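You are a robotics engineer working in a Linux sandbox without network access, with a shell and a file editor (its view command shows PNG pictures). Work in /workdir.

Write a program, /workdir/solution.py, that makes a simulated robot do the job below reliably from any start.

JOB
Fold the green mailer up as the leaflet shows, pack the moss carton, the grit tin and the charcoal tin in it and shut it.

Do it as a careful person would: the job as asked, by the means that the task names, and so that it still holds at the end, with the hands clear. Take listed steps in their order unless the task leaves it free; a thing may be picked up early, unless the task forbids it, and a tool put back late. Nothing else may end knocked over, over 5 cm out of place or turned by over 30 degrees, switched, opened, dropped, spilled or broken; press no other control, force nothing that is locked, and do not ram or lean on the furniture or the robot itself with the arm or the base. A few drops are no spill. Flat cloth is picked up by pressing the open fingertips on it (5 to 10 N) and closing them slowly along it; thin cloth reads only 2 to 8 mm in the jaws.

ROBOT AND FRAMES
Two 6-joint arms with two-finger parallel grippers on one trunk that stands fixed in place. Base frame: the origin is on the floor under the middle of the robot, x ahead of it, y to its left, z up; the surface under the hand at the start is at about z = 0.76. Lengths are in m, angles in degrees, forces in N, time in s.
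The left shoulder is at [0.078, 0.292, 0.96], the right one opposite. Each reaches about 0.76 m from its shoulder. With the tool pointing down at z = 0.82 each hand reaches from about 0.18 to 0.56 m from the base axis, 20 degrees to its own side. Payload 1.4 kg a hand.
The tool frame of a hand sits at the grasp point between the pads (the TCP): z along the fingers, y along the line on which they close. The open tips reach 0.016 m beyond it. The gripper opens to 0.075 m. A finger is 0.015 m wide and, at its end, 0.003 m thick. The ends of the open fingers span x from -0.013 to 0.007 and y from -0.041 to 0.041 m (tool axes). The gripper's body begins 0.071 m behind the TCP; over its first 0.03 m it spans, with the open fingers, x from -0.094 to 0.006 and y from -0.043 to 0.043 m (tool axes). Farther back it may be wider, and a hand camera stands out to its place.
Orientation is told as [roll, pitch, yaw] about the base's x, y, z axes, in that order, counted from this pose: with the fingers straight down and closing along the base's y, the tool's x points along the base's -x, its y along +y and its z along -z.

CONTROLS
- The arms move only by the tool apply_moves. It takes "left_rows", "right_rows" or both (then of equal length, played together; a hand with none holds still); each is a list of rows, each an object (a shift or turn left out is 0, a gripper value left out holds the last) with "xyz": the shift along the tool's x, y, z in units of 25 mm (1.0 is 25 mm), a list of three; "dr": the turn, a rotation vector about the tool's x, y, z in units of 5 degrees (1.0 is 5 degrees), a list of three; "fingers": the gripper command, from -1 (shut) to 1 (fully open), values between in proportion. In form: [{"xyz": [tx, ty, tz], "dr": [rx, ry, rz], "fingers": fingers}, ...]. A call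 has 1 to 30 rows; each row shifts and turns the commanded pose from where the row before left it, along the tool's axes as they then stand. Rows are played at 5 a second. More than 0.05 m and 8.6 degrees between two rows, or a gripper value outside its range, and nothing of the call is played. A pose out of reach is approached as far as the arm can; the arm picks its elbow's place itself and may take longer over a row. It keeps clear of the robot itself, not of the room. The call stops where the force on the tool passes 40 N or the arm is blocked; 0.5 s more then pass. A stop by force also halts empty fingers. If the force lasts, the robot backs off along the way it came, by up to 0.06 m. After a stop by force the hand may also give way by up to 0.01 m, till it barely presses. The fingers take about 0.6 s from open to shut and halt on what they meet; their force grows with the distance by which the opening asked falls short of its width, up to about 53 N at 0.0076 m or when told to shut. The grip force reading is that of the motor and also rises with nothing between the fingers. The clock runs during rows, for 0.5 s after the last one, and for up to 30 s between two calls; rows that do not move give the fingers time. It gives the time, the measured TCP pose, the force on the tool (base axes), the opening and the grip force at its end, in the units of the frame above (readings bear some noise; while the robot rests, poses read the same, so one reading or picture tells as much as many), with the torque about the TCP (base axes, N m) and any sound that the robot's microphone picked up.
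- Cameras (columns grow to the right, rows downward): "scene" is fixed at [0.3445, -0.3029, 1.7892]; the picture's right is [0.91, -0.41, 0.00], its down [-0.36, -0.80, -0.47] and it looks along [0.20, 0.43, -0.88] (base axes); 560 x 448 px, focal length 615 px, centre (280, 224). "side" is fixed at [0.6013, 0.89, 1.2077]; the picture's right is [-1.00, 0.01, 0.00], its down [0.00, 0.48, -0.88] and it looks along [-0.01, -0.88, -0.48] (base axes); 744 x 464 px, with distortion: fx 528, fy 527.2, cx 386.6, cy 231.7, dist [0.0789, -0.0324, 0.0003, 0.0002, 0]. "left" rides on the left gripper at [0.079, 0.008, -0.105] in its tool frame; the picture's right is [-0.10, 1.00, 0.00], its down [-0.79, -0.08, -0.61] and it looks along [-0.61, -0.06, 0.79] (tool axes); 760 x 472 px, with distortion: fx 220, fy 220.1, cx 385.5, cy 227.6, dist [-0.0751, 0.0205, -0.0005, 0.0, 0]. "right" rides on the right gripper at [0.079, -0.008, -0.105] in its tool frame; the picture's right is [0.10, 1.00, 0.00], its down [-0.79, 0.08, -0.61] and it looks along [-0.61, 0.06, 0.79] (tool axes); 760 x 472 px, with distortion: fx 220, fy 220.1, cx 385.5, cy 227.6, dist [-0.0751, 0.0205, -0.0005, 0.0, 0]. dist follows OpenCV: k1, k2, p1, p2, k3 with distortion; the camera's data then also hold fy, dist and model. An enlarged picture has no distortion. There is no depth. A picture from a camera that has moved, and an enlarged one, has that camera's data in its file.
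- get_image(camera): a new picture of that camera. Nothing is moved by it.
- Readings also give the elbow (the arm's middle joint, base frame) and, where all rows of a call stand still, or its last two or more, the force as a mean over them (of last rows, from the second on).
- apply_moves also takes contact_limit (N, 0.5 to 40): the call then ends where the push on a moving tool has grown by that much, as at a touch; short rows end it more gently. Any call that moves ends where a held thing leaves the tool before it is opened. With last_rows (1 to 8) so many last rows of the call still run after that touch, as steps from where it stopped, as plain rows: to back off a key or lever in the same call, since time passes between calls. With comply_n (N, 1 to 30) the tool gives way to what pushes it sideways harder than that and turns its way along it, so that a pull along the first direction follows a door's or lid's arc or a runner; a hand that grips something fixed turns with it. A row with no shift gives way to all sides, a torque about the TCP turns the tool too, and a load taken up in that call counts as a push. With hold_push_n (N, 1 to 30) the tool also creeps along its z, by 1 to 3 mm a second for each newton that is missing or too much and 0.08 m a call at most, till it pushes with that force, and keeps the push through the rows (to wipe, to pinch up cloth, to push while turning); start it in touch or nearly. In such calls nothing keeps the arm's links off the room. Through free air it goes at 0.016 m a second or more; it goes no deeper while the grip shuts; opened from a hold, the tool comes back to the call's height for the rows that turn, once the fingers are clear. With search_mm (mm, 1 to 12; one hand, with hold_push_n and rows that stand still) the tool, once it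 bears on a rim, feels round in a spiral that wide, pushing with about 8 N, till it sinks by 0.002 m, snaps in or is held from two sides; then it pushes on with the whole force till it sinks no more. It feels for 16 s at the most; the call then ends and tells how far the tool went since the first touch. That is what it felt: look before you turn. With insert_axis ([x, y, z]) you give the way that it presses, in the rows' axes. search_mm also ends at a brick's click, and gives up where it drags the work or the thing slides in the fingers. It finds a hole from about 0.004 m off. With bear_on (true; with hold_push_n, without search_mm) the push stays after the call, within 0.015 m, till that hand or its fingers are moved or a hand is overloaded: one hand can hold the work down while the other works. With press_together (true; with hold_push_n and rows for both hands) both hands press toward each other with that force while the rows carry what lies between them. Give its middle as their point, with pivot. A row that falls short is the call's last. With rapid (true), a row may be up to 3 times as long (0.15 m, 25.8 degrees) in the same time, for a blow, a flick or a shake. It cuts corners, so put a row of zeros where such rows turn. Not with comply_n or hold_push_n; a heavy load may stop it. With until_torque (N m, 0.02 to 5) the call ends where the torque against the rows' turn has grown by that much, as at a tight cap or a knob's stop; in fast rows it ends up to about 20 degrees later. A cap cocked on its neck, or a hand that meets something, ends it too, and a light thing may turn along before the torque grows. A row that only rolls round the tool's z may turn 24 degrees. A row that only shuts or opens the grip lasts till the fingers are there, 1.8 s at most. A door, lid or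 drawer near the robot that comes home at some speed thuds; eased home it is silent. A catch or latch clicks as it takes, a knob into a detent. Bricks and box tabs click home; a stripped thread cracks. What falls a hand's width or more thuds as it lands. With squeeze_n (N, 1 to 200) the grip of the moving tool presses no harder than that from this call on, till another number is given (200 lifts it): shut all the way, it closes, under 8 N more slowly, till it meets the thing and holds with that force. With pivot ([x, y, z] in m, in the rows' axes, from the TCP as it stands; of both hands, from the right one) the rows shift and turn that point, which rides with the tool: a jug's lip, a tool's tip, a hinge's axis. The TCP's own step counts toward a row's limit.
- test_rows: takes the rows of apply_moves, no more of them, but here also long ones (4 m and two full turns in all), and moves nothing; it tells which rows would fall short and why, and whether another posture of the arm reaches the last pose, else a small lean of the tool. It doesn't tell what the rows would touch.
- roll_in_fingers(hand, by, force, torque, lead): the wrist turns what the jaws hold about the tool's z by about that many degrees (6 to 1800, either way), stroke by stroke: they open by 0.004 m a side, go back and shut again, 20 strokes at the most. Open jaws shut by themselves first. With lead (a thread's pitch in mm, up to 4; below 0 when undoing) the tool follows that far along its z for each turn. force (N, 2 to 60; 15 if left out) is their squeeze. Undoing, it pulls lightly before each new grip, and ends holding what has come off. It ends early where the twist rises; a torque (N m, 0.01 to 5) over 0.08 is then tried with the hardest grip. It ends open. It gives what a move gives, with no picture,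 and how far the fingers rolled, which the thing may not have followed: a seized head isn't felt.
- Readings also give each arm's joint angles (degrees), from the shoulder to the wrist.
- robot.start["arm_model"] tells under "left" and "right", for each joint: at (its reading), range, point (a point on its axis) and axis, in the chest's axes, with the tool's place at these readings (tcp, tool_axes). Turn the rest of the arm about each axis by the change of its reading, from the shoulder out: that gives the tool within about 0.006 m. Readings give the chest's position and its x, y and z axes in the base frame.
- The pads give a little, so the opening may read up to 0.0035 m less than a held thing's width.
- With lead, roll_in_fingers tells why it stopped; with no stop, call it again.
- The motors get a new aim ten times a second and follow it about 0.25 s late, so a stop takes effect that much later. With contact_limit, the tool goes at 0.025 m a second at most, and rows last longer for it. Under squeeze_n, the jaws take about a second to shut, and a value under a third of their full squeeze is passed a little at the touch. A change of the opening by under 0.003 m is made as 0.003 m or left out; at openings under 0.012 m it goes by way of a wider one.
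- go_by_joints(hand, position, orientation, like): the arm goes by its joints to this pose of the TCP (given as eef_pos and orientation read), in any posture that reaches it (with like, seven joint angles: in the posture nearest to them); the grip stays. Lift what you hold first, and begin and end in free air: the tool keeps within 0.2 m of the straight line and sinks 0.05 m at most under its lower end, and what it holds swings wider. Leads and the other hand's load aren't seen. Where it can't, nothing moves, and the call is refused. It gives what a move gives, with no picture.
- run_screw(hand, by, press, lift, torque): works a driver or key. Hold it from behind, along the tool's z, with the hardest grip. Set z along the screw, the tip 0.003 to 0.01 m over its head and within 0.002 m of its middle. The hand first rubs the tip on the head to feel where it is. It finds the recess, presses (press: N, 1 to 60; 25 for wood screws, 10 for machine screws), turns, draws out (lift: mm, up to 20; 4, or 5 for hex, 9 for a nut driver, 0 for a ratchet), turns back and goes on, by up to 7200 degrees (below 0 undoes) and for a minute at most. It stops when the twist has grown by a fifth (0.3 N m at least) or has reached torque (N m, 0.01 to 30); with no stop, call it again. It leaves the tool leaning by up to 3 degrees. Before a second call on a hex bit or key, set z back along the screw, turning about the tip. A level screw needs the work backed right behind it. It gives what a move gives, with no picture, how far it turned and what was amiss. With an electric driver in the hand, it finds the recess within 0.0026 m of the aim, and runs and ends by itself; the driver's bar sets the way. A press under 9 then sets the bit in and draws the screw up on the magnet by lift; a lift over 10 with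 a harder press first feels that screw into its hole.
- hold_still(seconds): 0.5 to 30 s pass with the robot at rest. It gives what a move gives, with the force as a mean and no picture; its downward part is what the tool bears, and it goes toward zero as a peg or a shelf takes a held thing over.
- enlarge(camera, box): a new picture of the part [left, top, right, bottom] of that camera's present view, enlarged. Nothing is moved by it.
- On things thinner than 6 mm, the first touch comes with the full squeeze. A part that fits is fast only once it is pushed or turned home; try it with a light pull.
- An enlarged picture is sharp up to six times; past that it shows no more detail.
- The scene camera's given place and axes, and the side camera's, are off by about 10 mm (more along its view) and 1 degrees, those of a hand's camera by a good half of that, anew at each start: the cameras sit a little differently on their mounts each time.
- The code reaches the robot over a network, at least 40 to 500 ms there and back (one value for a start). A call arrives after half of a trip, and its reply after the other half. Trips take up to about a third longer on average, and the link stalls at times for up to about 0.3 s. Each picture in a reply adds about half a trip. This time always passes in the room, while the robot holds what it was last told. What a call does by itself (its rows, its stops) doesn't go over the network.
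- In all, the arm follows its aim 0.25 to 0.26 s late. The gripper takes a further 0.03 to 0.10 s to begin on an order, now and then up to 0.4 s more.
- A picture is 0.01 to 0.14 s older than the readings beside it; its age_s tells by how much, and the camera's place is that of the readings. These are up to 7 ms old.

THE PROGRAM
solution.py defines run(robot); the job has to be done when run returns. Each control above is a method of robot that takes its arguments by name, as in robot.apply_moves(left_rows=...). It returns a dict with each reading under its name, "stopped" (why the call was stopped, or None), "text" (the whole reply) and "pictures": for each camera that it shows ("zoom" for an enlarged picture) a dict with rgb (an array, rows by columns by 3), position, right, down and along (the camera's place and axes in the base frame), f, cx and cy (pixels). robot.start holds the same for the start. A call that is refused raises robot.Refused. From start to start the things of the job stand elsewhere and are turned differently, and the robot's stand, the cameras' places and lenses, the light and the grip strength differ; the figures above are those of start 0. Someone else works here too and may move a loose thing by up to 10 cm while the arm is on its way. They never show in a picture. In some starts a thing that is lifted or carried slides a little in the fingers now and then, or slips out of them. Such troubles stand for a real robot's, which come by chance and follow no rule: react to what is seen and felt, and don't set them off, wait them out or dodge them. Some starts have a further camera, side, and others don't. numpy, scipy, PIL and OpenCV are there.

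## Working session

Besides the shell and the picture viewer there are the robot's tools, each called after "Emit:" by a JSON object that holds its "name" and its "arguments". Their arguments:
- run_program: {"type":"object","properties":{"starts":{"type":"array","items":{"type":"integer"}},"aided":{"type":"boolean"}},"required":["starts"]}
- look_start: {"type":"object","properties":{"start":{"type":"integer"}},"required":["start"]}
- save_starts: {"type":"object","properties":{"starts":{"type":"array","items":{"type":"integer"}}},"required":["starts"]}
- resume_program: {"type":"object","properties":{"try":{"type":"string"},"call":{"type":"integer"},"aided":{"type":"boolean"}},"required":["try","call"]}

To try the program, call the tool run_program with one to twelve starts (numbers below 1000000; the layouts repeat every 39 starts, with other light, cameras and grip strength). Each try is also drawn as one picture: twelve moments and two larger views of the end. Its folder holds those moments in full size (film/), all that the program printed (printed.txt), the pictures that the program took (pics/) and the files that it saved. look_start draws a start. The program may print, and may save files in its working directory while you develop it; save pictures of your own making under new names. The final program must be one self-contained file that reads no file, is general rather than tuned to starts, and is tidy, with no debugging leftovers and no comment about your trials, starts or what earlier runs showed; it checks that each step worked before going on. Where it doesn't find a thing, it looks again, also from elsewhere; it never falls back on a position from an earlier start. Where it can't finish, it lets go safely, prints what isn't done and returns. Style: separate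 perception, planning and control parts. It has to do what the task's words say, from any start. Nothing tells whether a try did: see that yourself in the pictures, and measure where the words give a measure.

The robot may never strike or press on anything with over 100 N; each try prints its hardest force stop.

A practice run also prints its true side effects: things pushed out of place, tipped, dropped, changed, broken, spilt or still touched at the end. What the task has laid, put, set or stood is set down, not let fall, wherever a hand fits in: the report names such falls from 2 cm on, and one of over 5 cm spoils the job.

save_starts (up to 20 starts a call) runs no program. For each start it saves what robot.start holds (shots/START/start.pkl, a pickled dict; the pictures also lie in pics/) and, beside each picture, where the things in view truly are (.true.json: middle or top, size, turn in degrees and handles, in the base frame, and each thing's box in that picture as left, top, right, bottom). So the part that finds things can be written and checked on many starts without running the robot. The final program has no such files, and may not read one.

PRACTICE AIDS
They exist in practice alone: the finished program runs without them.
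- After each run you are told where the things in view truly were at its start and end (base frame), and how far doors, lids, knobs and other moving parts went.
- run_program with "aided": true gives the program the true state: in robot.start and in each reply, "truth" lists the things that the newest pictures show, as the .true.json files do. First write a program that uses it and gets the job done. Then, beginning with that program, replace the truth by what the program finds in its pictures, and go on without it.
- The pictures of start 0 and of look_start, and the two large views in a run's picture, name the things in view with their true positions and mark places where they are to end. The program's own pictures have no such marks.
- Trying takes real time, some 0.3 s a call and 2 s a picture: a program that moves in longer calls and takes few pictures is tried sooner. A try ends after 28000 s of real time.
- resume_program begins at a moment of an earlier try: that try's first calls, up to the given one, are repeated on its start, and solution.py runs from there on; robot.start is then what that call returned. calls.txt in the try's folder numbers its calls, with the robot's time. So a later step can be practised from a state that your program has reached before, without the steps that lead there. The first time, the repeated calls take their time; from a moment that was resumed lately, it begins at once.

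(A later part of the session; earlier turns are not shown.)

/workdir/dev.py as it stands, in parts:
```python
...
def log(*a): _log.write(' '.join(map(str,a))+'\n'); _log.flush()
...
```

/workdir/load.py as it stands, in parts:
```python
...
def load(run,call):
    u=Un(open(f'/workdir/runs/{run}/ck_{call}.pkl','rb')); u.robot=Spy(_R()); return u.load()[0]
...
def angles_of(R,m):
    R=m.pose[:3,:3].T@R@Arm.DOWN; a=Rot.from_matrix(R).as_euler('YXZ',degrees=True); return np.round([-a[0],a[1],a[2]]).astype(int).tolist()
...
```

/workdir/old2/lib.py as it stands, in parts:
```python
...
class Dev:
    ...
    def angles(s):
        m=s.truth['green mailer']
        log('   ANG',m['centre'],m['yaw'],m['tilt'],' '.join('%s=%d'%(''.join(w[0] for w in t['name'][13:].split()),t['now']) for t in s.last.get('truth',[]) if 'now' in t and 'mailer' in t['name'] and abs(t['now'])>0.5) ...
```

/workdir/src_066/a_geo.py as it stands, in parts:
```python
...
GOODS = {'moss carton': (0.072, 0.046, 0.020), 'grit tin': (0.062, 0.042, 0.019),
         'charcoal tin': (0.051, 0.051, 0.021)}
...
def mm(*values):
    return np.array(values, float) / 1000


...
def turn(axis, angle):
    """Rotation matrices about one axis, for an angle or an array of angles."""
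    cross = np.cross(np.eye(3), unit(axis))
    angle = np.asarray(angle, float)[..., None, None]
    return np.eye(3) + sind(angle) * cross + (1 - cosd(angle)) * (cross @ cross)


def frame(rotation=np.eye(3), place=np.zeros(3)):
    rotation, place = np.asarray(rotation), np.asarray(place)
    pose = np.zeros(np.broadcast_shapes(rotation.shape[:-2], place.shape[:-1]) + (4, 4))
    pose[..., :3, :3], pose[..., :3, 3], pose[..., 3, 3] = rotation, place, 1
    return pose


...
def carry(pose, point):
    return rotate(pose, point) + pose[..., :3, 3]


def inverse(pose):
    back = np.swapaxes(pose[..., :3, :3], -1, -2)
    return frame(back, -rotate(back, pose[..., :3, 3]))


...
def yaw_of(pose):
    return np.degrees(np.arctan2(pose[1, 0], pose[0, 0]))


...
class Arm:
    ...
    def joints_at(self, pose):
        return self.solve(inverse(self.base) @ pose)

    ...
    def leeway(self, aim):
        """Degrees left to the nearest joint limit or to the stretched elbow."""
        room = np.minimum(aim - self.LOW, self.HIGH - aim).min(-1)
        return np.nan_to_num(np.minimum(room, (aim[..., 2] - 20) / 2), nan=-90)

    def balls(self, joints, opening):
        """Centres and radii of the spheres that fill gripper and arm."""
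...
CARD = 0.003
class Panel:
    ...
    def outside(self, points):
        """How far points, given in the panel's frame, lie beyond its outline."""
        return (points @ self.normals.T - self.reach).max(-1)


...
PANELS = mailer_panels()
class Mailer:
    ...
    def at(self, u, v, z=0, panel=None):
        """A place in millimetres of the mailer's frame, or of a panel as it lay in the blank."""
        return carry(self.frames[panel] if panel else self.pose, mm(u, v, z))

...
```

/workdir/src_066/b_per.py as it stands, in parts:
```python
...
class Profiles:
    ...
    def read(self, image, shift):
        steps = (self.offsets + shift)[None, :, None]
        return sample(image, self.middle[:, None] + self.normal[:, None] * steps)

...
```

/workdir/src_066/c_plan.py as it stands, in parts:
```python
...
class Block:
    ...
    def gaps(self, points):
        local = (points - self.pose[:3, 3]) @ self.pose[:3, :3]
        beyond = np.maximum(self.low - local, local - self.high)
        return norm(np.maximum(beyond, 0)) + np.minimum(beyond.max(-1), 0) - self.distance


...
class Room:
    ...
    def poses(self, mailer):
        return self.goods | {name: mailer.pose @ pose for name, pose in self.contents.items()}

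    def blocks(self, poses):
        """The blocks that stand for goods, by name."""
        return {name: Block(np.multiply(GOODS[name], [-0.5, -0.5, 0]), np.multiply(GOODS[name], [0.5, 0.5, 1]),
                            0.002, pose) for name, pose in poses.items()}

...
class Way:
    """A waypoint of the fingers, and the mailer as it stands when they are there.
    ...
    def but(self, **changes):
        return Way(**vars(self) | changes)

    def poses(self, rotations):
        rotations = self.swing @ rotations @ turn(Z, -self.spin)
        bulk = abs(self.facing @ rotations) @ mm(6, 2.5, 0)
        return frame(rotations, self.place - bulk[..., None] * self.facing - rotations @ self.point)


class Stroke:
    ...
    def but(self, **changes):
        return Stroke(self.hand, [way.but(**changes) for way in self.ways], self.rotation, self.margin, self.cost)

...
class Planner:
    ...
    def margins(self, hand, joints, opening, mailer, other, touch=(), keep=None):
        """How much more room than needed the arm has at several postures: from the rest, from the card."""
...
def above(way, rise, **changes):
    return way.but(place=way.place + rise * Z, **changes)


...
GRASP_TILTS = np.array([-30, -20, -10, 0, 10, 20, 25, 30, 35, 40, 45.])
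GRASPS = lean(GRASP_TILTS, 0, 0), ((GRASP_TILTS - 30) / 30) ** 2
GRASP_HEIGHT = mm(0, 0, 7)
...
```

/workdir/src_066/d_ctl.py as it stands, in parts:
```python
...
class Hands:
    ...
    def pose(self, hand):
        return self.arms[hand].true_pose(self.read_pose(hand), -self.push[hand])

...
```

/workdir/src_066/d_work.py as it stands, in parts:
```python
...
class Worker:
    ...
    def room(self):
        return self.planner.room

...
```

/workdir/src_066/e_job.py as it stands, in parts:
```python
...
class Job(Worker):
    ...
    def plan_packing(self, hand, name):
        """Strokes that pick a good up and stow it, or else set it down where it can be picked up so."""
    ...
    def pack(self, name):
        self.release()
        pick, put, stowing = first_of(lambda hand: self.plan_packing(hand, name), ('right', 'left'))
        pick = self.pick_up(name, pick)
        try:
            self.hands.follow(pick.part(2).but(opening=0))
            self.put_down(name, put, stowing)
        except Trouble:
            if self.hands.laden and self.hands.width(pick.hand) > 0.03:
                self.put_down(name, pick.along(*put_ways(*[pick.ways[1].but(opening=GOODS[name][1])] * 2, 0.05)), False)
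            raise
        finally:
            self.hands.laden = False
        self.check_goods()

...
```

```bash
cd /workdir; sed -n '/^CARD\|^GOODS\|^ROUND\|^TRAY/p' src/a_geo.py; sed -n '/^class Panel/,/^class Mailer/p' src/a_geo.py; grep -h '"name": "\(moss\|grit\|charcoal\)' -A12 shots/0/*scene*.true.json | tr -d ' \n' | cut -c1-900; echo; for s in 40 43 44 45 54 58 59 60; do echo "-- $s"; grep "good " runs/066_start$s/log.txt | tail -3 | cut -c1-120; grep "run [lr] \[ *-1[0-9] *-\?[13][05] *6[0-9]\]" runs/066_start$s/log.txt | sed 's/  */ /g; s/l[fb]e=[0-9]* //g; s/r[fb]e=[0-9]* //g' | cut -c1-170; done
```

```text
TRAY = np.array([0.13, 0.0575])
TRAY_FLOOR = 0.006
GOODS = {'moss carton': (0.072, 0.046, 0.020), 'grit tin': (0.062, 0.042, 0.019),
ROUND = ['charcoal tin']
TRAY_SLOTS = {'grit tin': -0.082, 'moss carton': 0., 'charcoal tin': 0.082}
CARD = 0.003
class Panel:
    """A flat piece of the mailer: its parent, hinge and outline as they lie in the blank."""

    def __init__(self, parent, point, axis, outline):
        self.parent = parent
        self.point, self.axis = mm(*point, 0), np.array([*axis, 0.])
        self.outline = np.c_[mm(*outline), np.zeros(len(outline))]
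        self.normals = np.cross(unit(np.roll(self.outline, -1, 0) - self.outline), Z)
        self.reach = (self.outline * self.normals).sum(1)

    def outside(self, points):
        """How far points, given in the panel's frame, lie beyond its outline."""
        return (points @ self.normals.T - self.reach).max(-1)


def mailer_panels():
    def band(u0, u1, v):
        return [(u0, -v), (u1, -v), (u1, v), (u0, v)]

    def strip(v0, v1, u0, u1):
        return [(-u0, v0), (u0, v0), (u1, v1), (-u1, v1)]

    tuck = [(230.5, 77.5), (268, 77.5), (278, 74.5), (285, 67.5), (288, 58)]
    ear = [(60, 90), (118.8, 90), (117.2, 117), (103.6, 142.5), (63.5, 142.5), (60, 139)]
    wing = [(123.5, 83), (223, 83), (203.5, 137.7), (169, 137.7), (152.5, 126.3), (137.5, 113),
            (127.5, 98)]
    panels = {
        'floor': Panel(None, (56.5, 0), (0, 1), band(-56.5, 56.5, 93.3)),
        'front': Panel('floor', (-56.5, 0), (0, 1), band(-120.7, -56.5, 90)),
        'back': Panel('floor', (56.5, 0), (0, -1), band(56.5, 121.5, 90)),
        'lid': Panel('back', (121.5, 0), (0, -1), band(121.5, 230.5, 83)),
        'tuck': Panel('lid', (230.5, 0), (0, -1), [(u, -v) for u, v in tuck] + tuck[::-1])}
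    paired = {
        'front ear': ('front', 90, [(-u, v) for u, v in ear[::-1]]),
        'back ear': ('back', 90, ear),
        'outer': ('floor', 93.3, strip(93.3, 158.3, 57.5, 57.5)),
        'top': ('outer', 158.3, strip(158.3, 165.2, 54, 54)),
        'inner': ('top', 165.2, strip(165.2, 227.6, 54, 50.6)),
        'wing': ('lid', 83, wing)}
    for hand, side in SIDE.items():
        for name, (parent, v, outline) in paired.items():
            panels[f'{hand} {name}'] = Panel(
                f'{hand} {parent}' if parent in paired else parent, (0, side * v), (side, 0),
                [(u, side * w) for u, w in outline[::side]])
    return panels


PANELS = mailer_panels()


class Mailer:

-- 40
    good moss 4 q0.88 [  3. -56.] 4 err [-0.4 -3.8] -2 z3 0
    good char 4 q0.50 [ 8. 53.] 1 err [ 0.1 -1.6] 38 z3 0
    good grit 4 q0.47 [-1. -8.] -14 err [-0.7 -4.9] -12 z3 180
 544 run r [-15 -10 65] err [3.8 0.1 4.5] P [ 0.7 -0. -14.9] op 62.6 | box [-11. 0.7] -2 FR=89 BA=91.1 LI=91.3 TU=88 lw=90 rw=91
-- 43
    good char 4 q0.73 [10. 57.] 3 err [-0.1  2.5] 23 z3 0
    good grit 4 q0.53 [ 6. -6.] -8 err [-0.1 -3.9] -4 z3 0
    good moss 4 q0.57 [  8. -52.] 3 err [ 0.2 -1.4] 0 z3 0
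 505 run r [-15 -10 65] err [ 5.3 -0. 5.5] P [ -0.5 -0.2 -14. ] op 62.7 | box [-9.9 -0.7] -1 FR=89 BA=91.1 LI=91.3 TU=88 lw=89 rw=94
-- 44
    good char 4 q0.73 [ 5. 56.] 14 err [2.  0.3] 85 z3 0
    good grit 4 q0.55 [-1. -2.] -4 err [-1.  -0.1] -3 z3 0
    good moss 4 q0.72 [  9. -63.] 12 err [ 2.  -8.4] 5 z3 0
 655 run l [-13 35 67] err [ 6.7 -2.4 15.7] P [ 4.5 -4.3 -24.4] op 62.3 | box [-4.8 -2.6] 2 FR=89 BA=91.1 LI=75.8 TU=101 lw=93 rw=94
-- 45
    good moss 4 q0.79 [  9. -57.] 11 err [ 2.7 -5.6] 7 z3 0
    good char 4 q0.56 [ 8. 53.] 11 err [ 2.6 -1. ] -79 z3 0
    good grit 4 q0.52 [-2. -8.] -6 err [ 0.9 -2.2] -2 z3 0
 565 run r [-16 -35 64] err [ 9.6 -0.2 21.9] P [ 1.4 3.1 -23.8] op 61.5 | box [-5.9 -2.7] -5 FR=89 BA=91.2 LI=76.2 TU=100 lw=98 rw=93
-- 54
    good moss 4 q0.81 [  7. -60.] 6 err [ 1.8 -5.5] 0 z3 0
    good char 4 q0.52 [11. 55.] 0 err [ 0.4 -0.6] 6 z3 0
    good grit 4 q0.53 [  7. -23.] -83 err [  1.4 -15.4] -85 z3 0
 579 run r [-15 -35 64] err [ 9.3 3.2 19.6] P [ 0.2 1.6 -16.5] op 62.7 | box [-4.3 -0.6] -1 FR=89 BA=90.9 LI=77.2 TU=100 lw=93 rw=94
-- 58
    good moss 4 q0.90 [  0. -57.] 3 err [ 1.3 -4.5] -3 z3 0
    good char 4 q0.63 [ 7. 51.] 3 err [ 1.3 -1.2] -82 z3 0
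    good grit 4 q0.62 [  1. -10.] -2 err [-0.9 -5.4] -2 z3 0
 516 run r [-16 -35 64] err [ 8.7 3. 17.6] P [ 3.4 2.3 -19.6] op 62.0 | box [-13.2 1.4] -2 FR=90 BA=90.9 LI=77.2 TU=100 lw=95 rw=94
 529 run r [-17 -10 62] err [-1.2 -0.3 5.4] P [ 2.4 0.8 -15.7] op 61.7 | box [-5.2 0.9] -0 FR=89 BA=90.9 LI=91.5 TU=88 lw=92 rw=92
-- 59
    good moss 4 q0.81 [  2. -54.] 4 err [ 0.9 -3.7] -2 z3 0
    good char 4 q0.60 [10. 54.] 2 err [ 0.9 -0.6] 42 z3 0
    good grit 4 q0.53 [-0. -5.] -5 err [-0.6 -3.1] -7 z3 0
 578 run r [-14 -10 65] err [ 7.1 -0.8 4.1] P [ 0.1 0.9 -14.1] op 62.3 | box [-8.6 -0. ] -1 FR=89 BA=91.2 LI=91.3 TU=88 lw=90 rw=93
-- 60
    good moss 4 q0.84 [  5. -54.] 5 err [-0.3 -2.3] 1 z3 0
    good char 4 q0.52 [ 7. 54.] 2 err [ 0.6 -0.3] 43 z3 0
    good grit 4 q0.50 [ 5. -9.] -7 err [-0.3 -5. ] -6 z3 0
 537 run r [-17 -35 62] err [ 2.9 -0.2 6.7] P [ 0.8 0.9 -17. ] op 62.4 | box [-12.4 0.6] -4 FR=89 BA=91.1 LI=91.3 TU=88 lw=92 rw=92
 550 run r [-18 -10 62] err [ 1.4 -2.2 6. ] P [ 1.1 0.7 -18.4] op 62.4 | box [-4.7 0.4] -0 FR=89 BA=91.0 LI=91.5 TU=88 lw=92 rw=92grep: shots/0/*scene*.true.json: No such file or directory
```

View /workdir/runs/066_start54/film.png

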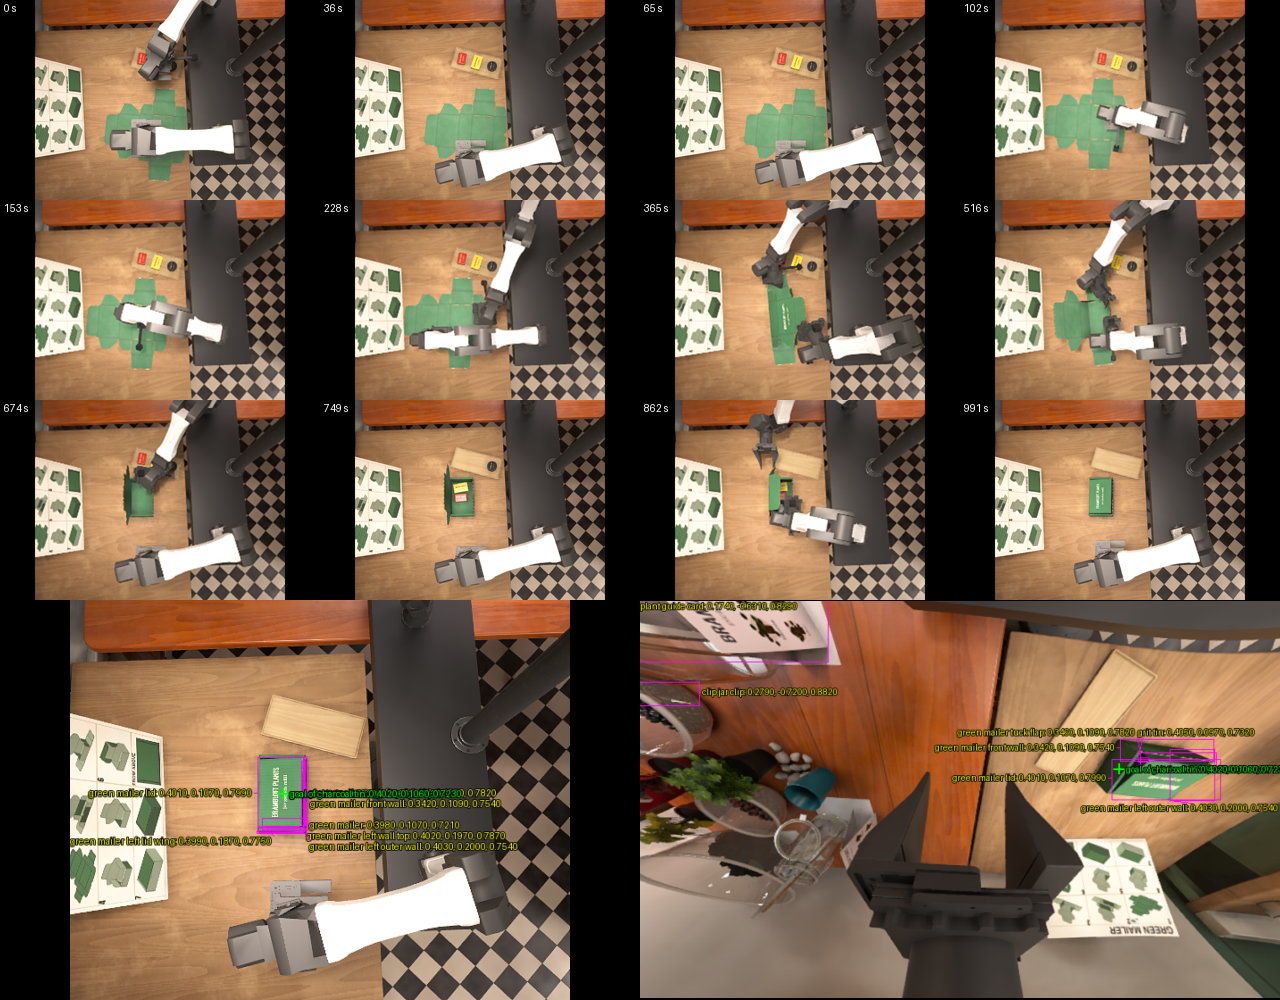

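```bash
cd /workdir; grep -A1 "^GOODS" src/a_geo.py; for s in 40 43 44 45 54 58 59 60; do echo "-- $s"; grep "put_down\|== pack\|FAILED.*pack\|thud" runs/066_start$s/log.txt | sed 's/  */ /g; s/real.*//; s/put_down//; s/\[ /[/g' | cut -c1-100; done | head -130
```

```text
GOODS = {'moss carton': (0.072, 0.046, 0.020), 'grit tin': (0.062, 0.042, 0.019),
         'charcoal tin': (0.051, 0.051, 0.021)}
-- 40
== pack the moss carton 332 600s 
 342  r [4 -34 13] err [-0.2 0.2 0.4] P [0.8 0.2 -1.4] op 44.8 
 343  r [4 -34 10] err [-2.1 -0.9 -0.5] P [0.2 -0.1 -1.1] op 44.8 
 345  r [4 -34 90] err [-2.8 -2.8 -3.7] P [-0.9 -0.1 2.7] op 50.8 
== pack the grit tin 351 632s 
 KEY 357 heard thud
 TXT 357 heard: thud
FAILED 357 Bump('stopped in row 6 (right hand): the held thing left the tool; the commanded pose is 
== pack the grit tin 370 658s 
 377  r [-18 -230 16] err [3.1 0.6 0.9] P [-0.4 -0.1 -0.1] op 41.8 
 378  r [-18 -230 13] err [2.1 0.1 0.8] P [-0.2 -0.1 -1.5] op 41.8 
 380  r [-18 -230 68] err [-2.7 -0.3 -2.3] P [1.5 -0.2 3.5] op 46.8 
== pack the grit tin 386 685s 
 396  r [4 27 13] err [-1.9 -1.3 -0.4] P [-0.1 -0.1 0.9] op 42.0 
 397  r [4 1 10] err [-1.8 2.6 1.4] P [0.3 -0.4 -1.8] op 41.8 
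 399  r [4 1 90] err [-1.9 -1. -3.1] P [-0.7 -0.4 2.3] op 46.8 
== pack the charcoal tin 405 717s 
 415  r [10 54 13] err [1.9 1.8 6.9] P [0.7 0.5 -2.1] op 49.6 
 416  r [10 44 10] err [2.2 8.8 8.2] P [1. -0.1 -4. ] op 49.6 
 418  r [10 44 90] err [-4.6 -1.7 -4.2] P [-0.9 -1.2 3. ] op 56.4 
-- 43
== pack the moss carton 330 606s 
 340  r [4 -34 13] err [1.6 -1.1 2.5] P [0.2 0.3 -0.7] op 44.7 
 341  r [4 -34 10] err [0.1 -2.2 1.3] P [0.4 0.4 -2.4] op 44.9 
 343  r [4 -34 90] err [-0.3 -1.9 -4.6] P [-1.5 -0.4 3.8] op 50.8 
== pack the grit tin 349 636s 
 359  r [4 27 13] err [-1.4 -1. -1.5] P [0.3 0.1 0.3] op 41.8 
 360  r [4 1 10] err [-0.5 3.7 0.4] P [0.8 -0.2 -3.1] op 41.7 
 362  r [4 1 90] err [-1.5 -0.3 -3.5] P [-0.9 -0.4 2.1] op 46.7 
== pack the charcoal tin 368 668s 
 378  r [10 54 13] err [2.5 4.2 7.3] P [1. 0.8 -3. ] op 50.0 
 379  r [10 44 10] err [5.2 11.1 9.5] P [0.2 -0.7 -3.1] op 50.0 
 381  r [10 44 90] err [-2.3 -0.5 -3.9] P [-0.5 -0.6 1.8] op 55.9 
-- 44
== pack the moss carton 446 823s 
 456  r [4 -34 13] err [-0.3 0. 5.7] P [0.6 0.5 -1.2] op 44.8 
 457  r [4 -34 10] err [-2.2 -2. 2.3] P [0.1 0. -0.7] op 44.8 
 459  r [4 -34 90] err [-0.7 -1.9 -3.6] P [-0.4 -0.3 1.7] op 50.9 
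== pack the grit tin 465 861s 
 475  r [4 27 13] err [-2.3 -0.6 3.1] P [0.8 0.5 -0.7] op 41.8 
 476  r [4 1 10] err [-2.5 0.8 -1. ] P [0.2 -0.2 -1.3] op 41.8 
 478  r [4 1 90] err [-2.1 -2.1 -4. ] P [-0.5 -0.4 1.7] op 46.7 
== pack the charcoal tin 484 903s 
 494  r [10 54 13] err [-0.7 4.4 9.5] P [0.9 1. -2.4] op 50.2 
 495  r [10 44 10] err [-0.5 13.4 12.6] P [0.2 -0.8 -2.7] op 50.2 
 497  r [10 44 90] err [-2.7 -1.6 -4.3] P [-0.2 -0.6 1.3] op 55.9 
-- 45
== pack the moss carton 382 650s 
 392  r [4 -34 13] err [-0.5 -1.4 2.3] P [-0.5 -0.2 1.9] op 44.8 
 393  r [4 -34 10] err [-1.4 -2.6 1.4] P [0.3 0.3 -2. ] op 44.8 
 395  r [4 -34 90] err [-2.5 -2.8 -5.7] P [-1. -0.5 3.9] op 50.8 
== pack the grit tin 401 679s 
 411  r [4 27 13] err [-2.7 -0.8 0.7] P [0.9 0.4 -0.7] op 41.7 
 412  r [4 1 10] err [-3.5 3.4 1.5] P [0.2 -0.7 -1.5] op 41.7 
 414  r [4 1 90] err [-3.9 0.7 -4.6] P [0.7 0. -0.7] op 46.8 
== pack the charcoal tin 420 710s 
 430  r [10 54 13] err [-1.3 4.4 8.9] P [1.2 1. -3.1] op 49.4 
 431  r [10 44 10] err [0.9 10.2 10.7] P [-0.4 -1.1 -1.9] op 49.4 
 433  r [10 44 90] err [-3.8 -1.3 -6.5] P [-1. -1.5 3.6] op 56.4 
-- 54
== pack the moss carton 388 681s 
 398  r [4 -34 13] err [0.6 1. 2. ] P [0.6 0.2 -1.5] op 45.0 
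 399  r [4 -34 10] err [-1.1 -0.6 0.8] P [0.1 0. -1.5] op 45.0 
 401  r [4 -34 90] err [-1. -1.9 -6.4] P [-1. -0.5 3.1] op 51.0 
== pack the grit tin 407 713s 
 417  r [4 27 13] err [-1.6 -2.4 -0. ] P [-0.5 -0.1 1.4] op 41.7 
 418  r [4 1 10] err [0.7 5.1 2.6] P [-0.1 -0.5 -2.2] op 41.7 
 420  r [4 1 90] err [-2.7 -0.4 -5.8] P [-0.5 -0.4 1.3] op 46.8 
== pack the charcoal tin 426 748s 
 433  r [80 -280 10] err [-3.8 0.8 -2. ] P [0.3 -0.1 -0.4] op 49.8 
 434  r [80 -280 7] err [-4.4 -0. -1.2] P [1.4 0.4 -3.7] op 49.8 
 436  r [80 -280 62] err [-1.8 0.5 -3.5] P [-3. -1.1 4.1] op 55.8 
== pack the charcoal tin 442 782s 
 452  r [10 54 13] err [-1.4 1.7 6.3] P [0.7 0.4 -1.2] op 49.5 
 453  r [10 44 10] err [1.5 11.1 8.8] P [-0.3 -1. -2. ] op 49.5 
 455  r [10 44 90] err [-2.8 0.8 -8.1] P [-0.5 -0.8 1.7] op 56.4 
-- 58
== pack the moss carton 338 662s 
 348  r [4 -34 13] err [-0.4 -0.5 2.1] P [0.7 0.3 -1.6] op 44.9 
 349  r [4 -34 10] err [-2.5 -1.2 1.1] P [1.1 0.4 -3.1] op 44.9 
 351  r [4 -34 90] err [-3.1 -1.2 -3.4] P [-0.5 -0.1 1.2] op 50.8 
== pack the grit tin 357 698s 
 367  r [4 27 13] err [-2.7 -0.3 -0.2] P [1. 0.2 -1. ] op 41.6 
 368  r [4 1 10] err [-0.5 6.1 2. ] P [1.8 -0.1 -4.7] op 41.6 
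 370  r [4 1 90] err [-4.2 -0.3 -5.1] P [-0.8 -0.5 1.7] op 46.9 
== pack the charcoal tin 376 736s 
 386  r [10 54 13] err [1.9 4.2 8.6] P [1.8 1.2 -4. ] op 50.2 
 387  r [10 44 10] err [4. 12.6 9.9] P [0.3 -0.9 -3.3] op 50.2 
 389  r [10 44 90] err [-4.3 -0.1 -5.6] P [-2.4 -2.1 4.7] op 56.1 
-- 59
== pack the moss carton 356 663s 
 363  r [-73 -271 16] err [1.5 0.3 1.6] P [-0.1 0.1 -0.8] op 44.8 
 364  r [-73 -271 13] err [1. 0.5 0.2] P [-0. -0.1 -0.5] op 44.8 
 366  r [-73 -271 68] err [-2.7 0.4 -1.8] P [0.1 -0.4 3.1] op 50.9 
== pack the moss carton 372 690s 
 382  r [4 -34 13] err [0.9 0.7 2.3] P [0.7 0.4 -1.9] op 44.8 
 383  r [4 -34 10] err [-1.5 -0.8 0.6] P [0.4 0.2 -2. ] op 44.8 
 385  r [4 -34 90] err [-0.5 -0.8 -3.4] P [-0.3 -0.1 0.8] op 50.9 
== pack the grit tin 391 721s 
 398  r [67 -229 10] err [1.4 -0.7 2.7] P [-0.1 0.3 -1. ] op 41.8 
 399  r [67 -229 7] err [1.1 -0.7 0.6] P [-0.2 0.3 -0.7] op 41.8 
 401  r [67 -229 62] err [-3.3 -2.1 -4. ] P [0.1 0.3 3.5] op 46.7 
== pack the grit tin 407 749s 
FAILED 409 Moved('the grit tin has been moved') ['pack', 'pick_up']
== pack the grit tin 420 763s 
 430  r [4 27 13] err [-1.5 -1.1 1.1] P [0.3 0.1 -0.1] op 41.8 
 431  r [4 1 10] err [0.1 4.8 2.9] P [0.6 -0.2 -2.8] op 41.8 
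 433  r [4 1 90] err [-1.1 -1.2 -3.2] P [-0.2 0. 0.6] op 46.7 
== pack the charcoal tin 439 798s 
 449  r [10 54 13] err [2.2 2.6 7.3] P [1.3 1.4 -3.3] op 49.8 
 450  r [10 44 10] err [4.1 10.7 9.4] P [-0.1 -0.7 -2.4] op 49.8 
 452  r [10 44 90] err [-2.6 -2.5 -3.2] P [-0.5 -0.7 1.7] op 55.9 
-- 60
== pack the moss carton 344 617s 
 354  r [4 -34 13] err [0.4 1.8 3.7] P [1. 0.2 -2. ] op 44.8 
 355  r [4 -34 10] err [-2.4 -1.5 0.6] P [0.8 0.3 -2.6] op 44.8 
 357  r [4 -34 90] err [-1. 0.5 -3.9] P [0. -0.1 0.3] op 50.9 
== pack the grit tin 363 649s 
 370  r [131 -294 10] err [-0.7 0.2 0.6] P [0.2 0.2 -1. ] op 42.2 
 371  r [131 -294 7] err [-0.5 0.4 3.1] P [0.1 0.1 -1.6] op 42.2 
 373  r [131 -294 62] err [-2.1 -0. -6.3] P [0.1 0.1 0.6] op 47.4 
== pack the grit tin 379 679s 
 389  r [4 27 13] err [-2.6 -0. 1.5] P [0.9 0.3 -1.4] op 41.9 
 390  r [4 1 10] err [-1. 3.9 1.9] P [0.4 -0.3 -2.5] op 41.9 
 392  r [4 1 90] err [-1.8 -0.9 -2.8] P [0.2 0. 0.3] op 46.7 
== pack the charcoal tin 398 714s 
 408  r [10 54 13] err [1.9 3.7 7.7] P [1.4 0.9 -3.2] op 49.6 
 409  r [10 44 10] err [4.2 10.3 10.1] P [-0.3 -1. -2.1] op 49.6 
 411  r [10 44 90] err [-2.6 -0.7 -3.9] P [-0.6 -0.8 2.2] op 56.6 
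```

```bash
cd /workdir; export OMP_NUM_THREADS=1; sed -n '/^def gripper_balls/,/^class Arm/p' src/a_geo.py; grep -n "^TIP\|^PALM\|^FINGERS\|^GRIPPER" src/a_geo.py; cat load.py; cat > x2.py <<'E'
from load import *
for run,call in (('066_start43',368),('066_start58',376),('066_start45',420),('066_start54',442)):
    j=load(run,call); pick,put,st=j.plan_packing('right','charcoal tin'); m=j.mailer
    print(run,st,angles_of(put.rotation,m),'heading',yaw_of(inverse(m.pose)@frame(put.ways[2].swing)),'tilt',np.round(np.degrees(np.arccos(-put.poses[2][2,2]))))
    for i in (2,4):
        arm=j.arms['right']; c,r=arm.balls(arm.joints_at(put.poses[i]),0.05)
        out=[]
        for n,f in m.frames.items():
            l=(c-f[:3,3])@f[:3,:3]; g=np.hypot(np.maximum(PANELS[n].outside(l),0),l[...,2])-CARD/2-r; k=g.argmin(); out.append((g[k],n,k))
        for n,b in j.room.blocks(j.room.poses(m)).items():
            g=b.gaps(c)+0.002-r; k=g.argmin(); out.append((g[k],n,k))
        print('  ',i,['%s %.1f ball%d %s'%(n,g*1000,k,np.round(carry(inverse(m.pose),c[k])*1000)) for g,n,k in sorted(out)[:4]])
    print('  ',{n:np.round(p[:2,3]*1000) for n,p in j.room.contents.items()})
E
python3 x2.py
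```

```text
def gripper_balls(opening):
    """Spheres that fill the gripper, in the tool frame; the fingers come first."""
    finger = FINGER_BALLS + [0, opening / 2, 0, 0]
    return np.vstack([finger, finger * [1, -1, 1, 1], HAND_BALLS])


class Arm:
138:TIP = mm(0, 0, 16)
139:PALM = mm(6, 0, -63)
151:FINGERS = 2 * len(FINGER_BALLS)
152:GRIPPER = FINGERS + len(HAND_BALLS)
# offline: from load import *; job=load('062_start9',256); L=looks('062_start9')
import sys,pickle,glob,io,os,json
_src=''.join(open(f).read() for f in sorted(glob.glob('/workdir/src/*.py')))
LAST='';CHECK='';PEEK=[];CKPT=False;LIMIT=1e9
exec(_src+open('/workdir/dev.py').read().replace("open('log.txt','a')","sys.stdout"))
sight_mailer=_sight; locate_good=_locate; Hands.follow=_follow
from scipy.spatial.transform import Rotation as Rot
from PIL import Image
class _R:
    start={}; Refused=Exception
def load(run,call):
    u=Un(open(f'/workdir/runs/{run}/ck_{call}.pkl','rb')); u.robot=Spy(_R()); return u.load()[0]
def looks(run):
    f=open(f'/workdir/runs/{run}/looks.pkl','rb'); L=[]
    while True:
        try: L.append(pickle.load(f))
        except EOFError: return L
def picture(run,tag):
    n,c=tag; F=sorted(glob.glob(f'/workdir/runs/{run}/pics/*.png')); calls=[l.split() for l in open(f'/workdir/runs/{run}/calls.txt')]
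    k=[int(x[0]) for x in calls if x[-1] in('get_image','enlarge')]; F=[f for f in F if not os.path.basename(f).startswith('000')]
    f=F[k.index(n)-(len(k)-len(F))]; assert c in f,(f,tag); d=json.load(open(f[:-4]+'.json')); d['rgb']=np.array(Image.open(f).convert('RGB')); return d
def views_of(run,k):
    V=[]
    for i,(tag,pose,bl) in enumerate(k['views']):
        v=View(picture(run,tag)); v.pose=pose; v.blockers=bl
        if tag[1] in SIDE: v.doubt=np.r_[[0.002]*3,[0.5]*3]
        V.append(v)
    return V
def angles_of(R,m):
    R=m.pose[:3,:3].T@R@Arm.DOWN; a=Rot.from_matrix(R).as_euler('YXZ',degrees=True); return np.round([-a[0],a[1],a[2]]).astype(int).tolist()
def clear(p,st,other=None,n=4):
    arm=p.arms[st.hand]
    for i,(w,P) in enumerate(zip(st.ways,st.poses)):
        T={}; q=arm.joints_at(P); c,r=arm.balls(q,w.opening); aim=arm.motor_aim(P,w.push,w.point)
        for nm,f in w.mailer.frames.items():
            l=(c-f[:3,3])@f[:3,:3]; g=np.hypot(np.maximum(PANELS[nm].outside(l),0),l[...,2])-CARD/2-r
            T[ab(nm)+'/f']=g[:FINGERS].min(); T[ab(nm)]=g[FINGERS:].min()
        log(i,np.round(carry(inverse(w.mailer.pose),w.place)*1000).astype(int),'lee %.0f off %.0f'%(arm.leeway(aim),1000*norm((arm.forward(aim)-arm.forward(q-arm.offsets))[:3,3])),' '.join('%s=%.0f'%(k,T[k]*1000) for k in sorted(T,key=T.get)[:n]))
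066_start43 True [35, 0, 0] heading 39.999999999999865 tilt 35.0
   2 ['lid -6.0 ball45 [ 53.  42. 125.]', 'left top -0.8 ball13 [-7. 80. 72.]', 'left inner -0.8 ball13 [-7. 80. 72.]', 'grit tin 3.5 ball28 [17. 24. 28.]']
   4 ['lid -6.1 ball45 [ 53.  32. 122.]', 'grit tin -4.1 ball25 [20. 18. 16.]', 'front 3.8 ball18 [-44.  47.  74.]', 'floor 4.2 ball1 [-10.  62.   9.]']
   {'moss carton': array([  8., -51.]), 'grit tin': array([3., 1.])}
066_start58 True [35, 0, 0] heading 35.00000000000014 tilt 35.0
   2 ['lid -6.2 ball45 [ 52.  38. 125.]', 'left inner -1.8 ball13 [-5. 82. 72.]', 'left top -1.8 ball13 [-5. 82. 72.]', 'grit tin 2.8 ball28 [15. 23. 28.]']
   4 ['grit tin -6.5 ball25 [18. 17. 16.]', 'lid -6.2 ball45 [ 52.  28. 122.]', 'floor 4.2 ball1 [-9. 63.  9.]', 'front 4.6 ball18 [-44.  52.  74.]']
   {'moss carton': array([  2., -51.]), 'grit tin': array([ 2., -1.])}
066_start45 True [35, 6, 8] heading 35.00000000000095 tilt 35.0
   2 ['lid -6.1 ball45 [ 52.  38. 125.]', 'left top -1.8 ball13 [-5. 82. 72.]', 'left inner -1.8 ball13 [-5. 82. 72.]', 'grit tin 3.0 ball28 [15. 23. 28.]']
   4 ['lid -6.1 ball45 [ 52.  28. 122.]', 'grit tin -5.8 ball25 [18. 17. 16.]', 'floor 4.2 ball24 [22. 20.  9.]', 'front 4.6 ball18 [-44.  52.  74.]']
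   {'moss carton': array([  8., -51.]), 'grit tin': array([-2., -0.])}
066_start54 True [35, 0, 0] heading 29.999999999999932 tilt 35.0
   2 ['lid -5.8 ball45 [ 51.  35. 125.]', 'left top -2.5 ball13 [-2. 83. 72.]', 'left inner -2.5 ball13 [-2. 83. 72.]', 'grit tin 1.8 ball25 [16. 26. 19.]']
   4 ['grit tin -8.2 ball25 [16. 16. 16.]', 'lid -5.8 ball45 [ 51.  25. 122.]', 'floor 4.2 ball24 [20. 19.  9.]', 'front 4.5 ball18 [-43.  56.  74.]']
   {'grit tin': array([4., 1.]), 'moss carton': array([  7., -56.])}
```

```bash
cd /workdir; export OMP_NUM_THREADS=1; sed -n 138,153p src/a_geo.py; cat > x2.py <<'E'
from load import *
for run,call in (('066_start43',368),('066_start45',420),('066_start54',442)):
    j=load(run,call); m=j.mailer; print(run,np.round(m.pose[:2,3]*1000),yaw_of(m.pose).round(),m.angles['back'],m.angles['lid'])
    j.room.contents['grit tin']=frame(turn(Z,-6),mm(2,4,3)); p=j.planner; arm=j.arms['right']
    for u,v in ((10,54),(2,54),(-6,54)):
      print('u',u,'v',v,'tilts',GRASP_TILTS)
      for h in (25,40,55,65,75,85,95,110):
        row=[]
        for R in GRASPS[0]:
            w=Way(m.at(u,v,3)+GRASP_HEIGHT,m,0.051,touch=['floor','table'],swing=m.pose[:3,:3]@turn(Z,h))
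            ways=[above(w,0.075),above(w,0.03),above(w,0.003),w.but(place=m.at(u,v-9,3)+GRASP_HEIGHT,touch=['floor','table',*GOODS])]
            P=np.array([x.poses(R) for x in ways]); q=arm.joints_at(P); lee=arm.leeway(q).min()
            if not lee>3: row.append('     -     '); continue
            M=np.array([p.margins('right',q[i:i+1],0.051,m,None,x.touch)[:,0] for i,x in enumerate(ways)]).min(0)*1000
            row.append('%3.0f/%3.0f l%-2.0f'%(*M,min(lee,99)))
        print('  h%3d'%h,' '.join(row))
    if '-a' not in sys.argv: break
E
python3 x2.py
```

```text
TIP = mm(0, 0, 16)
PALM = mm(6, 0, -63)
WIDE = 0.075
FINGER_BALLS = np.array([
    (-4, 1.5, 14.5, 1.7), (4, 1.5, 14.5, 1.7), (4, 2, 6, 2.3), (-4, 2, 6, 2.3), (-12, 2, 6, 2.3),
    (3, 3, -4, 3.3), (-8, 3, -4, 3.3), (-19, 3, -4, 3.3), (1, 4, -16, 5), (-13, 4, -16, 5),
    (-27, 4, -16, 5), (-1, 6, -30, 7.5), (-19, 6, -30, 7.5), (-37, 6, -30, 7.5), (-3, 10, -45, 10),
    (-20, 10, -45, 10), (-37, 10, -45, 10), (-54, 10, -47, 10), (-4, 12, -59, 11),
    (-24, 12, -59, 11), (-44, 12, -59, 11), (-65, 12, -58, 11), (-85, 12, -61, 10)]) / 1000
HAND_BALLS = np.vstack([
    *[beads([-82, y, -74], [-7, y, -74], 16, 4) for y in (-27, 0, 27)],
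    beads([-44, 0, -140], [-44, 0, -95], 30, 3), beads([-83, 0, -97], [-83, 0, -97], 17, 1),
    beads([-10, 0, -122], [60, 0, -122], 9, 6), beads([85, 0, -121], [85, 0, -121], 21, 1)])
FINGERS = 2 * len(FINGER_BALLS)
GRIPPER = FINGERS + len(HAND_BALLS)

066_start43 [412. -41.] -0.0 89.60959523324821 -1.4499399891521678
u 10 v 54 tilts [-30. -20. -10.   0.  10.  20.  25.  30.  35.  40.  45.]
  h 25      -           -           -       -0/-38 l4   -1/-50 l21  -2/-37 l31  -2/-22 l35  -2/-16 l39  -3/ -7 l42  -3/ -5 l45  -3/-10 l48
  h 40      -           -           -           -        2/-47 l21   1/-42 l31   1/-28 l36   0/-16 l39  -0/-12 l43  -2/ -7 l46  -3/-12 l49
  h 55      -           -           -        9/-25 l4    7/-44 l21   6/-47 l31   4/-36 l35   2/-25 l39   1/-14 l42  -1/-11 l46  -3/ -9 l49
  h 65      -           -           -       13/-23 l6   11/-42 l21   8/-51 l31   7/-43 l34   5/-35 l38   3/-27 l41   2/-30 l44  -0/-29 l47
  h 75      -           -           -       17/-23 l8   15/-40 l21  12/-54 l30  10/-51 l33   8/-46 l37   7/-41 l40   5/-36 l42   4/-30 l45
  h 85      -           -           -       21/-17 l10  19/-38 l21  15/-49 l29  14/-51 l32  12/-53 l35  10/-54 l37   8/-54 l40   6/-52 l42
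  h 95      -           -           -       16/-14 l12  15/-36 l21  11/-45 l27   9/-47 l30   8/-48 l32   6/-50 l34   4/-52 l36   3/-53 l38
  h110      -           -       12/-15 l8   10/-11 l16   8/-34 l21   6/-51 l25   5/-52 l26   3/-46 l28   1/-40 l29  -0/-34 l30  -2/-40 l31
u 2 v 54 tilts [-30. -20. -10.   0.  10.  20.  25.  30.  35.  40.  45.]
  h 25      -           -           -       -1/-30 l8   -2/-43 l23  -3/-29 l32  -3/-16 l36  -3/ -8 l40  -4/ -6 l43  -4/-12 l46  -4/-16 l49
  h 40      -           -           -        3/-28 l7    1/-41 l23   0/-33 l33  -0/-19 l37  -1/-11 l40  -1/ -8 l44  -2/-13 l47  -3/-15 l50
  h 55      -           -           -        8/-23 l8    6/-37 l23   5/-38 l32   3/-28 l36   2/-17 l40   0/ -7 l43  -1/-12 l47  -3/-17 l49
  h 65      -           -           -       12/-22 l9   10/-35 l23   8/-42 l32   6/-35 l36   4/-27 l39   3/-23 l42   1/-26 l45  -1/-24 l48
  h 75      -           -           -       16/-17 l11  15/-33 l23  11/-47 l31   9/-42 l35   8/-37 l38   6/-32 l41   4/-30 l44   3/-26 l46
  h 85      -           -           -       20/-13 l13  18/-31 l23  15/-51 l30  13/-50 l33  11/-49 l36  10/-47 l39   8/-45 l41   6/-43 l43
  h 95      -           -           -       15/-11 l15  14/-29 l23  10/-53 l29   9/-52 l31   7/-50 l34   5/-48 l36   4/-47 l38   2/-45 l39
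  h110      -           -       11/-15 l11   9/-11 l18   7/-27 l23   6/-47 l26   4/-49 l28   3/-54 l29   1/-48 l30  -1/-42 l31  -2/-41 l32
u -6 v 54 tilts [-30. -20. -10.   0.  10.  20.  25.  30.  35.  40.  45.]
  h 25      -           -           -       -2/-34 l11  -3/-35 l24  -3/-21 l33  -4/ -8 l37  -4/ -7 l41  -4/ -9 l44  -5/-12 l47  -5/-15 l50
  h 40      -           -           -        2/-31 l10   1/-33 l24  -0/-25 l34  -1/-11 l38  -1/ -7 l41  -2/-11 l45  -2/-14 l48  -3/-13 l50
  h 55      -           -           -        7/-22 l11   5/-30 l24   4/-30 l33   3/-19 l37   2/ -8 l41   0/-11 l44  -1/-13 l47  -3/-15 l50
  h 65      -           -           -       11/-19 l12   9/-28 l24   7/-34 l33   5/-26 l37   4/-18 l40   2/-20 l43   0/-18 l46  -1/-17 l49
  h 75      -           -           -       16/-14 l13  14/-25 l24  11/-38 l32   9/-34 l36   7/-29 l39   5/-24 l42   4/-30 l45   2/-26 l47
  h 85      -           -           -       20/-11 l15  18/-23 l24  15/-43 l31  13/-41 l34  11/-40 l37  10/-38 l40   8/-37 l42   5/-34 l44
  h 95      -           -           -       16/-11 l17  15/-22 l24  12/-47 l30  10/-49 l32   9/-51 l35   7/-53 l37   5/-54 l39   4/-54 l41
  h110      -           -       11/-15 l13   9/-11 l19   8/-23 l24   6/-53 l28   4/-49 l29   2/-47 l30   1/-53 l32  -1/-51 l33  -3/-45 l33
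```

```bash
cd /workdir; for s in 40 43 44 45 54 58 59 60; do echo "-- $s"; python3 - $s <<'E'
import re,sys
L=open(f'/workdir/runs/066_start{sys.argv[1]}/log.txt').read().split('== ')
for b in L:
    if b.startswith('bend the') and 'wing' in b.split('\n')[0]:
        h=b.split()[2][0]; o=[]
        for l in b.split('\n'):
            m=re.search(r'run [lr] .*err \[(.*?)\].*op ([\d.]+) \|.*?(LI=(-?\d+))? (TU=\d+).*',l)
            if m:
                w=re.search(h+r'w=(-?\d+)',l); o.append('%s'%(w[1] if w else '?')+('/%s'%m[2].split('.')[0] if w and int(w[1])>135 else ''))
            if 'LOOK' in l: last=re.findall(r'[lr]w=\S+',l)
        print('  ',h,' '.join(o),last)
E
done; ./lg 066_start45 486 492; ./lg 066_start44 554 566
```

```text
-- 40
   r 127 148/27 164/15 ['rw=97(94)']
   l 122 142/29 164/15 ['lw=93', 'rw=95?']
-- 43
   r 127 147/29 166/15 ['lw=-3?', 'rw=96']
   l 140/29 166/12 ['lw=93', 'rw=96?']
-- 44
   r 143/29 164/15 ['rw=93']
   l  ['lw=-3', 'rw=96?']
   l 143/29 163/16 ['lw=95', 'rw=97?']
-- 45
   r 143/29 164/15 ['rw=94']
   l  ['lw=-3', 'rw=95?']
   l 121 145/27 170/13 ['lw=98', 'rw=93?']
-- 54
   r 141/29 165/15 ['rw=93']
   l 125 147/27 164/15 ['lw=93', 'rw=94?']
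-- 58
   r 146/29 163/15 ['rw=96']
   l 144/29 163/12 ['lw=95', 'rw=96?']
-- 59
   r 143/28 164/15 ['rw=94']
   l 104 122 146/29 166/14 ['lw=95', 'rw=95?']
-- 60
   r 125 148/25 164/15 ['rw=95']
   l 125 144/29 168/13 ['lw=96', 'rw=94?']
488 802s LOOK ag0.78 [402 106] -11 e2.2/0.1 mv1 FR=87 BA=91? TU=52? rw=94
== bend the left wing 488 802s
FAILED 489 Bump ['curl_wing', 'hold_rim', 'release', 'park', 'go', 'travel', 'play']
RECOVER 489
anchor 491 r [-0.3 -0.7 -1] [0.1 -0.1 0.1]
492 ease l [-58 21 39] e[-2 0 0] P[0.1 -0.5 -0.8] op 2.4
554 1011s LOOK ag0.45 [416 118] -14 e1.6/0.1 mv1 FR=89 BA=90? TU=53? rw=93
== bend the left wing 554 1011s
556 let_go l [-58 20 37] e[0 2 1] P[0.7 -1.5 -2.3] op 2.3
558 let_go l [-58 20 87] e[-2 1 -5] P[-0.3 0.3 1.2] op 32.3
562 1032s LOOK ag0.59 [417 118] -14 e2.4/-0.2 mv2 FR=88 BA=91? TU=53 rw=96
FAILED 562 NoWay('no hand gets at the place') ['curl_wing', 'hold_rim', 'wing_options', 'finger_options', 'ranked']
RECOVER 562
```

```bash
cd /workdir; ./lg 066_start46 30 130 | cut -c1-150
```

```text
good moss 4 q0.87 [-342. -229.] 69 e[0 2] -1 z6 0
good char 4 q0.63 [-419. -202.] -59 e[1 2] 44 z6 0
good grit 4 q0.69 [-264. -255.] 73 e[0 2] -4 z6 0
== raise the front wall 38 59s
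43 run l [0 0 3] e[0 -1 2] P[-2.6 4.8 -10] op 0.0
44 run l [0 0 23] e[0 4 -3] P[0.1 -0.3 2.2] op 0.0
47 74s LOOK ag0.92 [417 129] 59 e1.0/0.3 mv5
56 lever l [-66 28 3] e[0 0 1] P[0.3 0.6 -18] op 74.5
58 lever l [-36 28 -7] e[13 -2 -4] P[-1.4 0.8 -18] op 35.7
59 lever l [-52 28 33] e[-3 3 -2] P[1.1 -0.1 1.9] op 74.5
62 101s LOOK ag0.94 [415 126] 59 e0.4/0.5 mv4
67 lever l [-66 28 3] e[-1 0 1] P[0.2 0.6 -17] op 74.5
69 lever l [-36 28 -7] e[10 -1 -3] P[-1.0 0.8 -18] op 41.6
70 lever l [-51 28 33] e[-2 2 -2] P[0.4 0.0 -0.3] op 75.0
73 121s LOOK ag0.95 [414 123] 59 e0.4/-0.4 mv3 FR=4
77 126s LOOK ag0.96 [414 123] 59 e0.3/-0.4 mv0 FR=4
81 133s LOOK ag0.93 [414 123] 59 e0.3/-0.4 mv0 FR=5
82 press_on l [12 45 3] e[4 1 0] P[-0.8 0.3 -22] op 0.0
87 run r [-109 -28 30] e[23 -7 15] P[0.9 0.6 0.1] op 55.0
88 run r [-97 -28 44] e[20 -6 9] P[-0.4 0.3 0.8] op 55.0
89 run r [-80 -28 51] e[19 -4 10] P[-0.3 0.1 0.5] op 55.0
90 run r [-65 -28 54] e[19 -4 13] P[-0.8 0.1 0.4] op 55.0
91 run r [-50 -28 54] e[16 -4 10] P[-0.3 0.1 -0.2] op 55.0
92 run r [-35 -28 50] e[10 -4 7] P[-0.3 0.1 -0.0] op 55.0
93 run r [-22 -28 42] e[6 -3 3] P[-0.3 0.1 -0.2] op 55.0
94 run r [-22 -28 42] e[6 -3 3] P[-0.6 0.0 0.3] op 55.0
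96 run r [-90 -28 53] e[-1 1 -2] P[0.6 -0.0 -0.5] op 55.0
99 160s LOOK ag0.89 [414 123] 59 e0.5/-0.3 mv0 FR=8
== raise the front wall 99 160s
101 let_go l [12 45 3] e[1 1 0] P[-0.8 -0.4 -1.0] op 0.0
102 let_go l [12 45 23] e[1 1 0] P[-0.6 -0.3 -0.8] op 0.0
106 173s LOOK ag0.96 [414 123] 59 e0.3/-0.4 mv0 FR=7
111 press_on l [12 20 3] e[3 3 0] P[-0.9 0.4 -22] op 0.0
116 run r [-108 -50 31] e[21 -6 10] P[0.4 0.3 0.6] op 55.0
117 run r [-95 -50 44] e[20 -5 9] P[-0.2 0.2 0.3] op 55.0
118 run r [-79 -50 51] e[18 -4 10] P[-0.1 0.1 -0.0] op 55.0
119 run r [-64 -50 54] e[18 -4 14] P[0.1 0.2 -0.4] op 55.0
120 run r [-49 -50 54] e[15 -3 10] P[-0.1 0.1 -0.3] op 55.0
121 run r [-35 -50 50] e[11 -3 6] P[-0.4 0.1 0.2] op 55.0
122 run r [-22 -50 42] e[7 -3 2] P[0.1 0.2 -0.6] op 55.0
123 run r [-22 -50 42] e[7 -2 2] P[-0.2 0.1 -0.0] op 55.0
125 run r [-90 -50 53] e[-2 2 -3] P[-0.6 -0.2 1.8] op 55.0
== raise the front wall 128 208s
130 let_go l [12 20 3] e[1 1 1] P[-0.8 -1.0 -1.2] op 0.0
```

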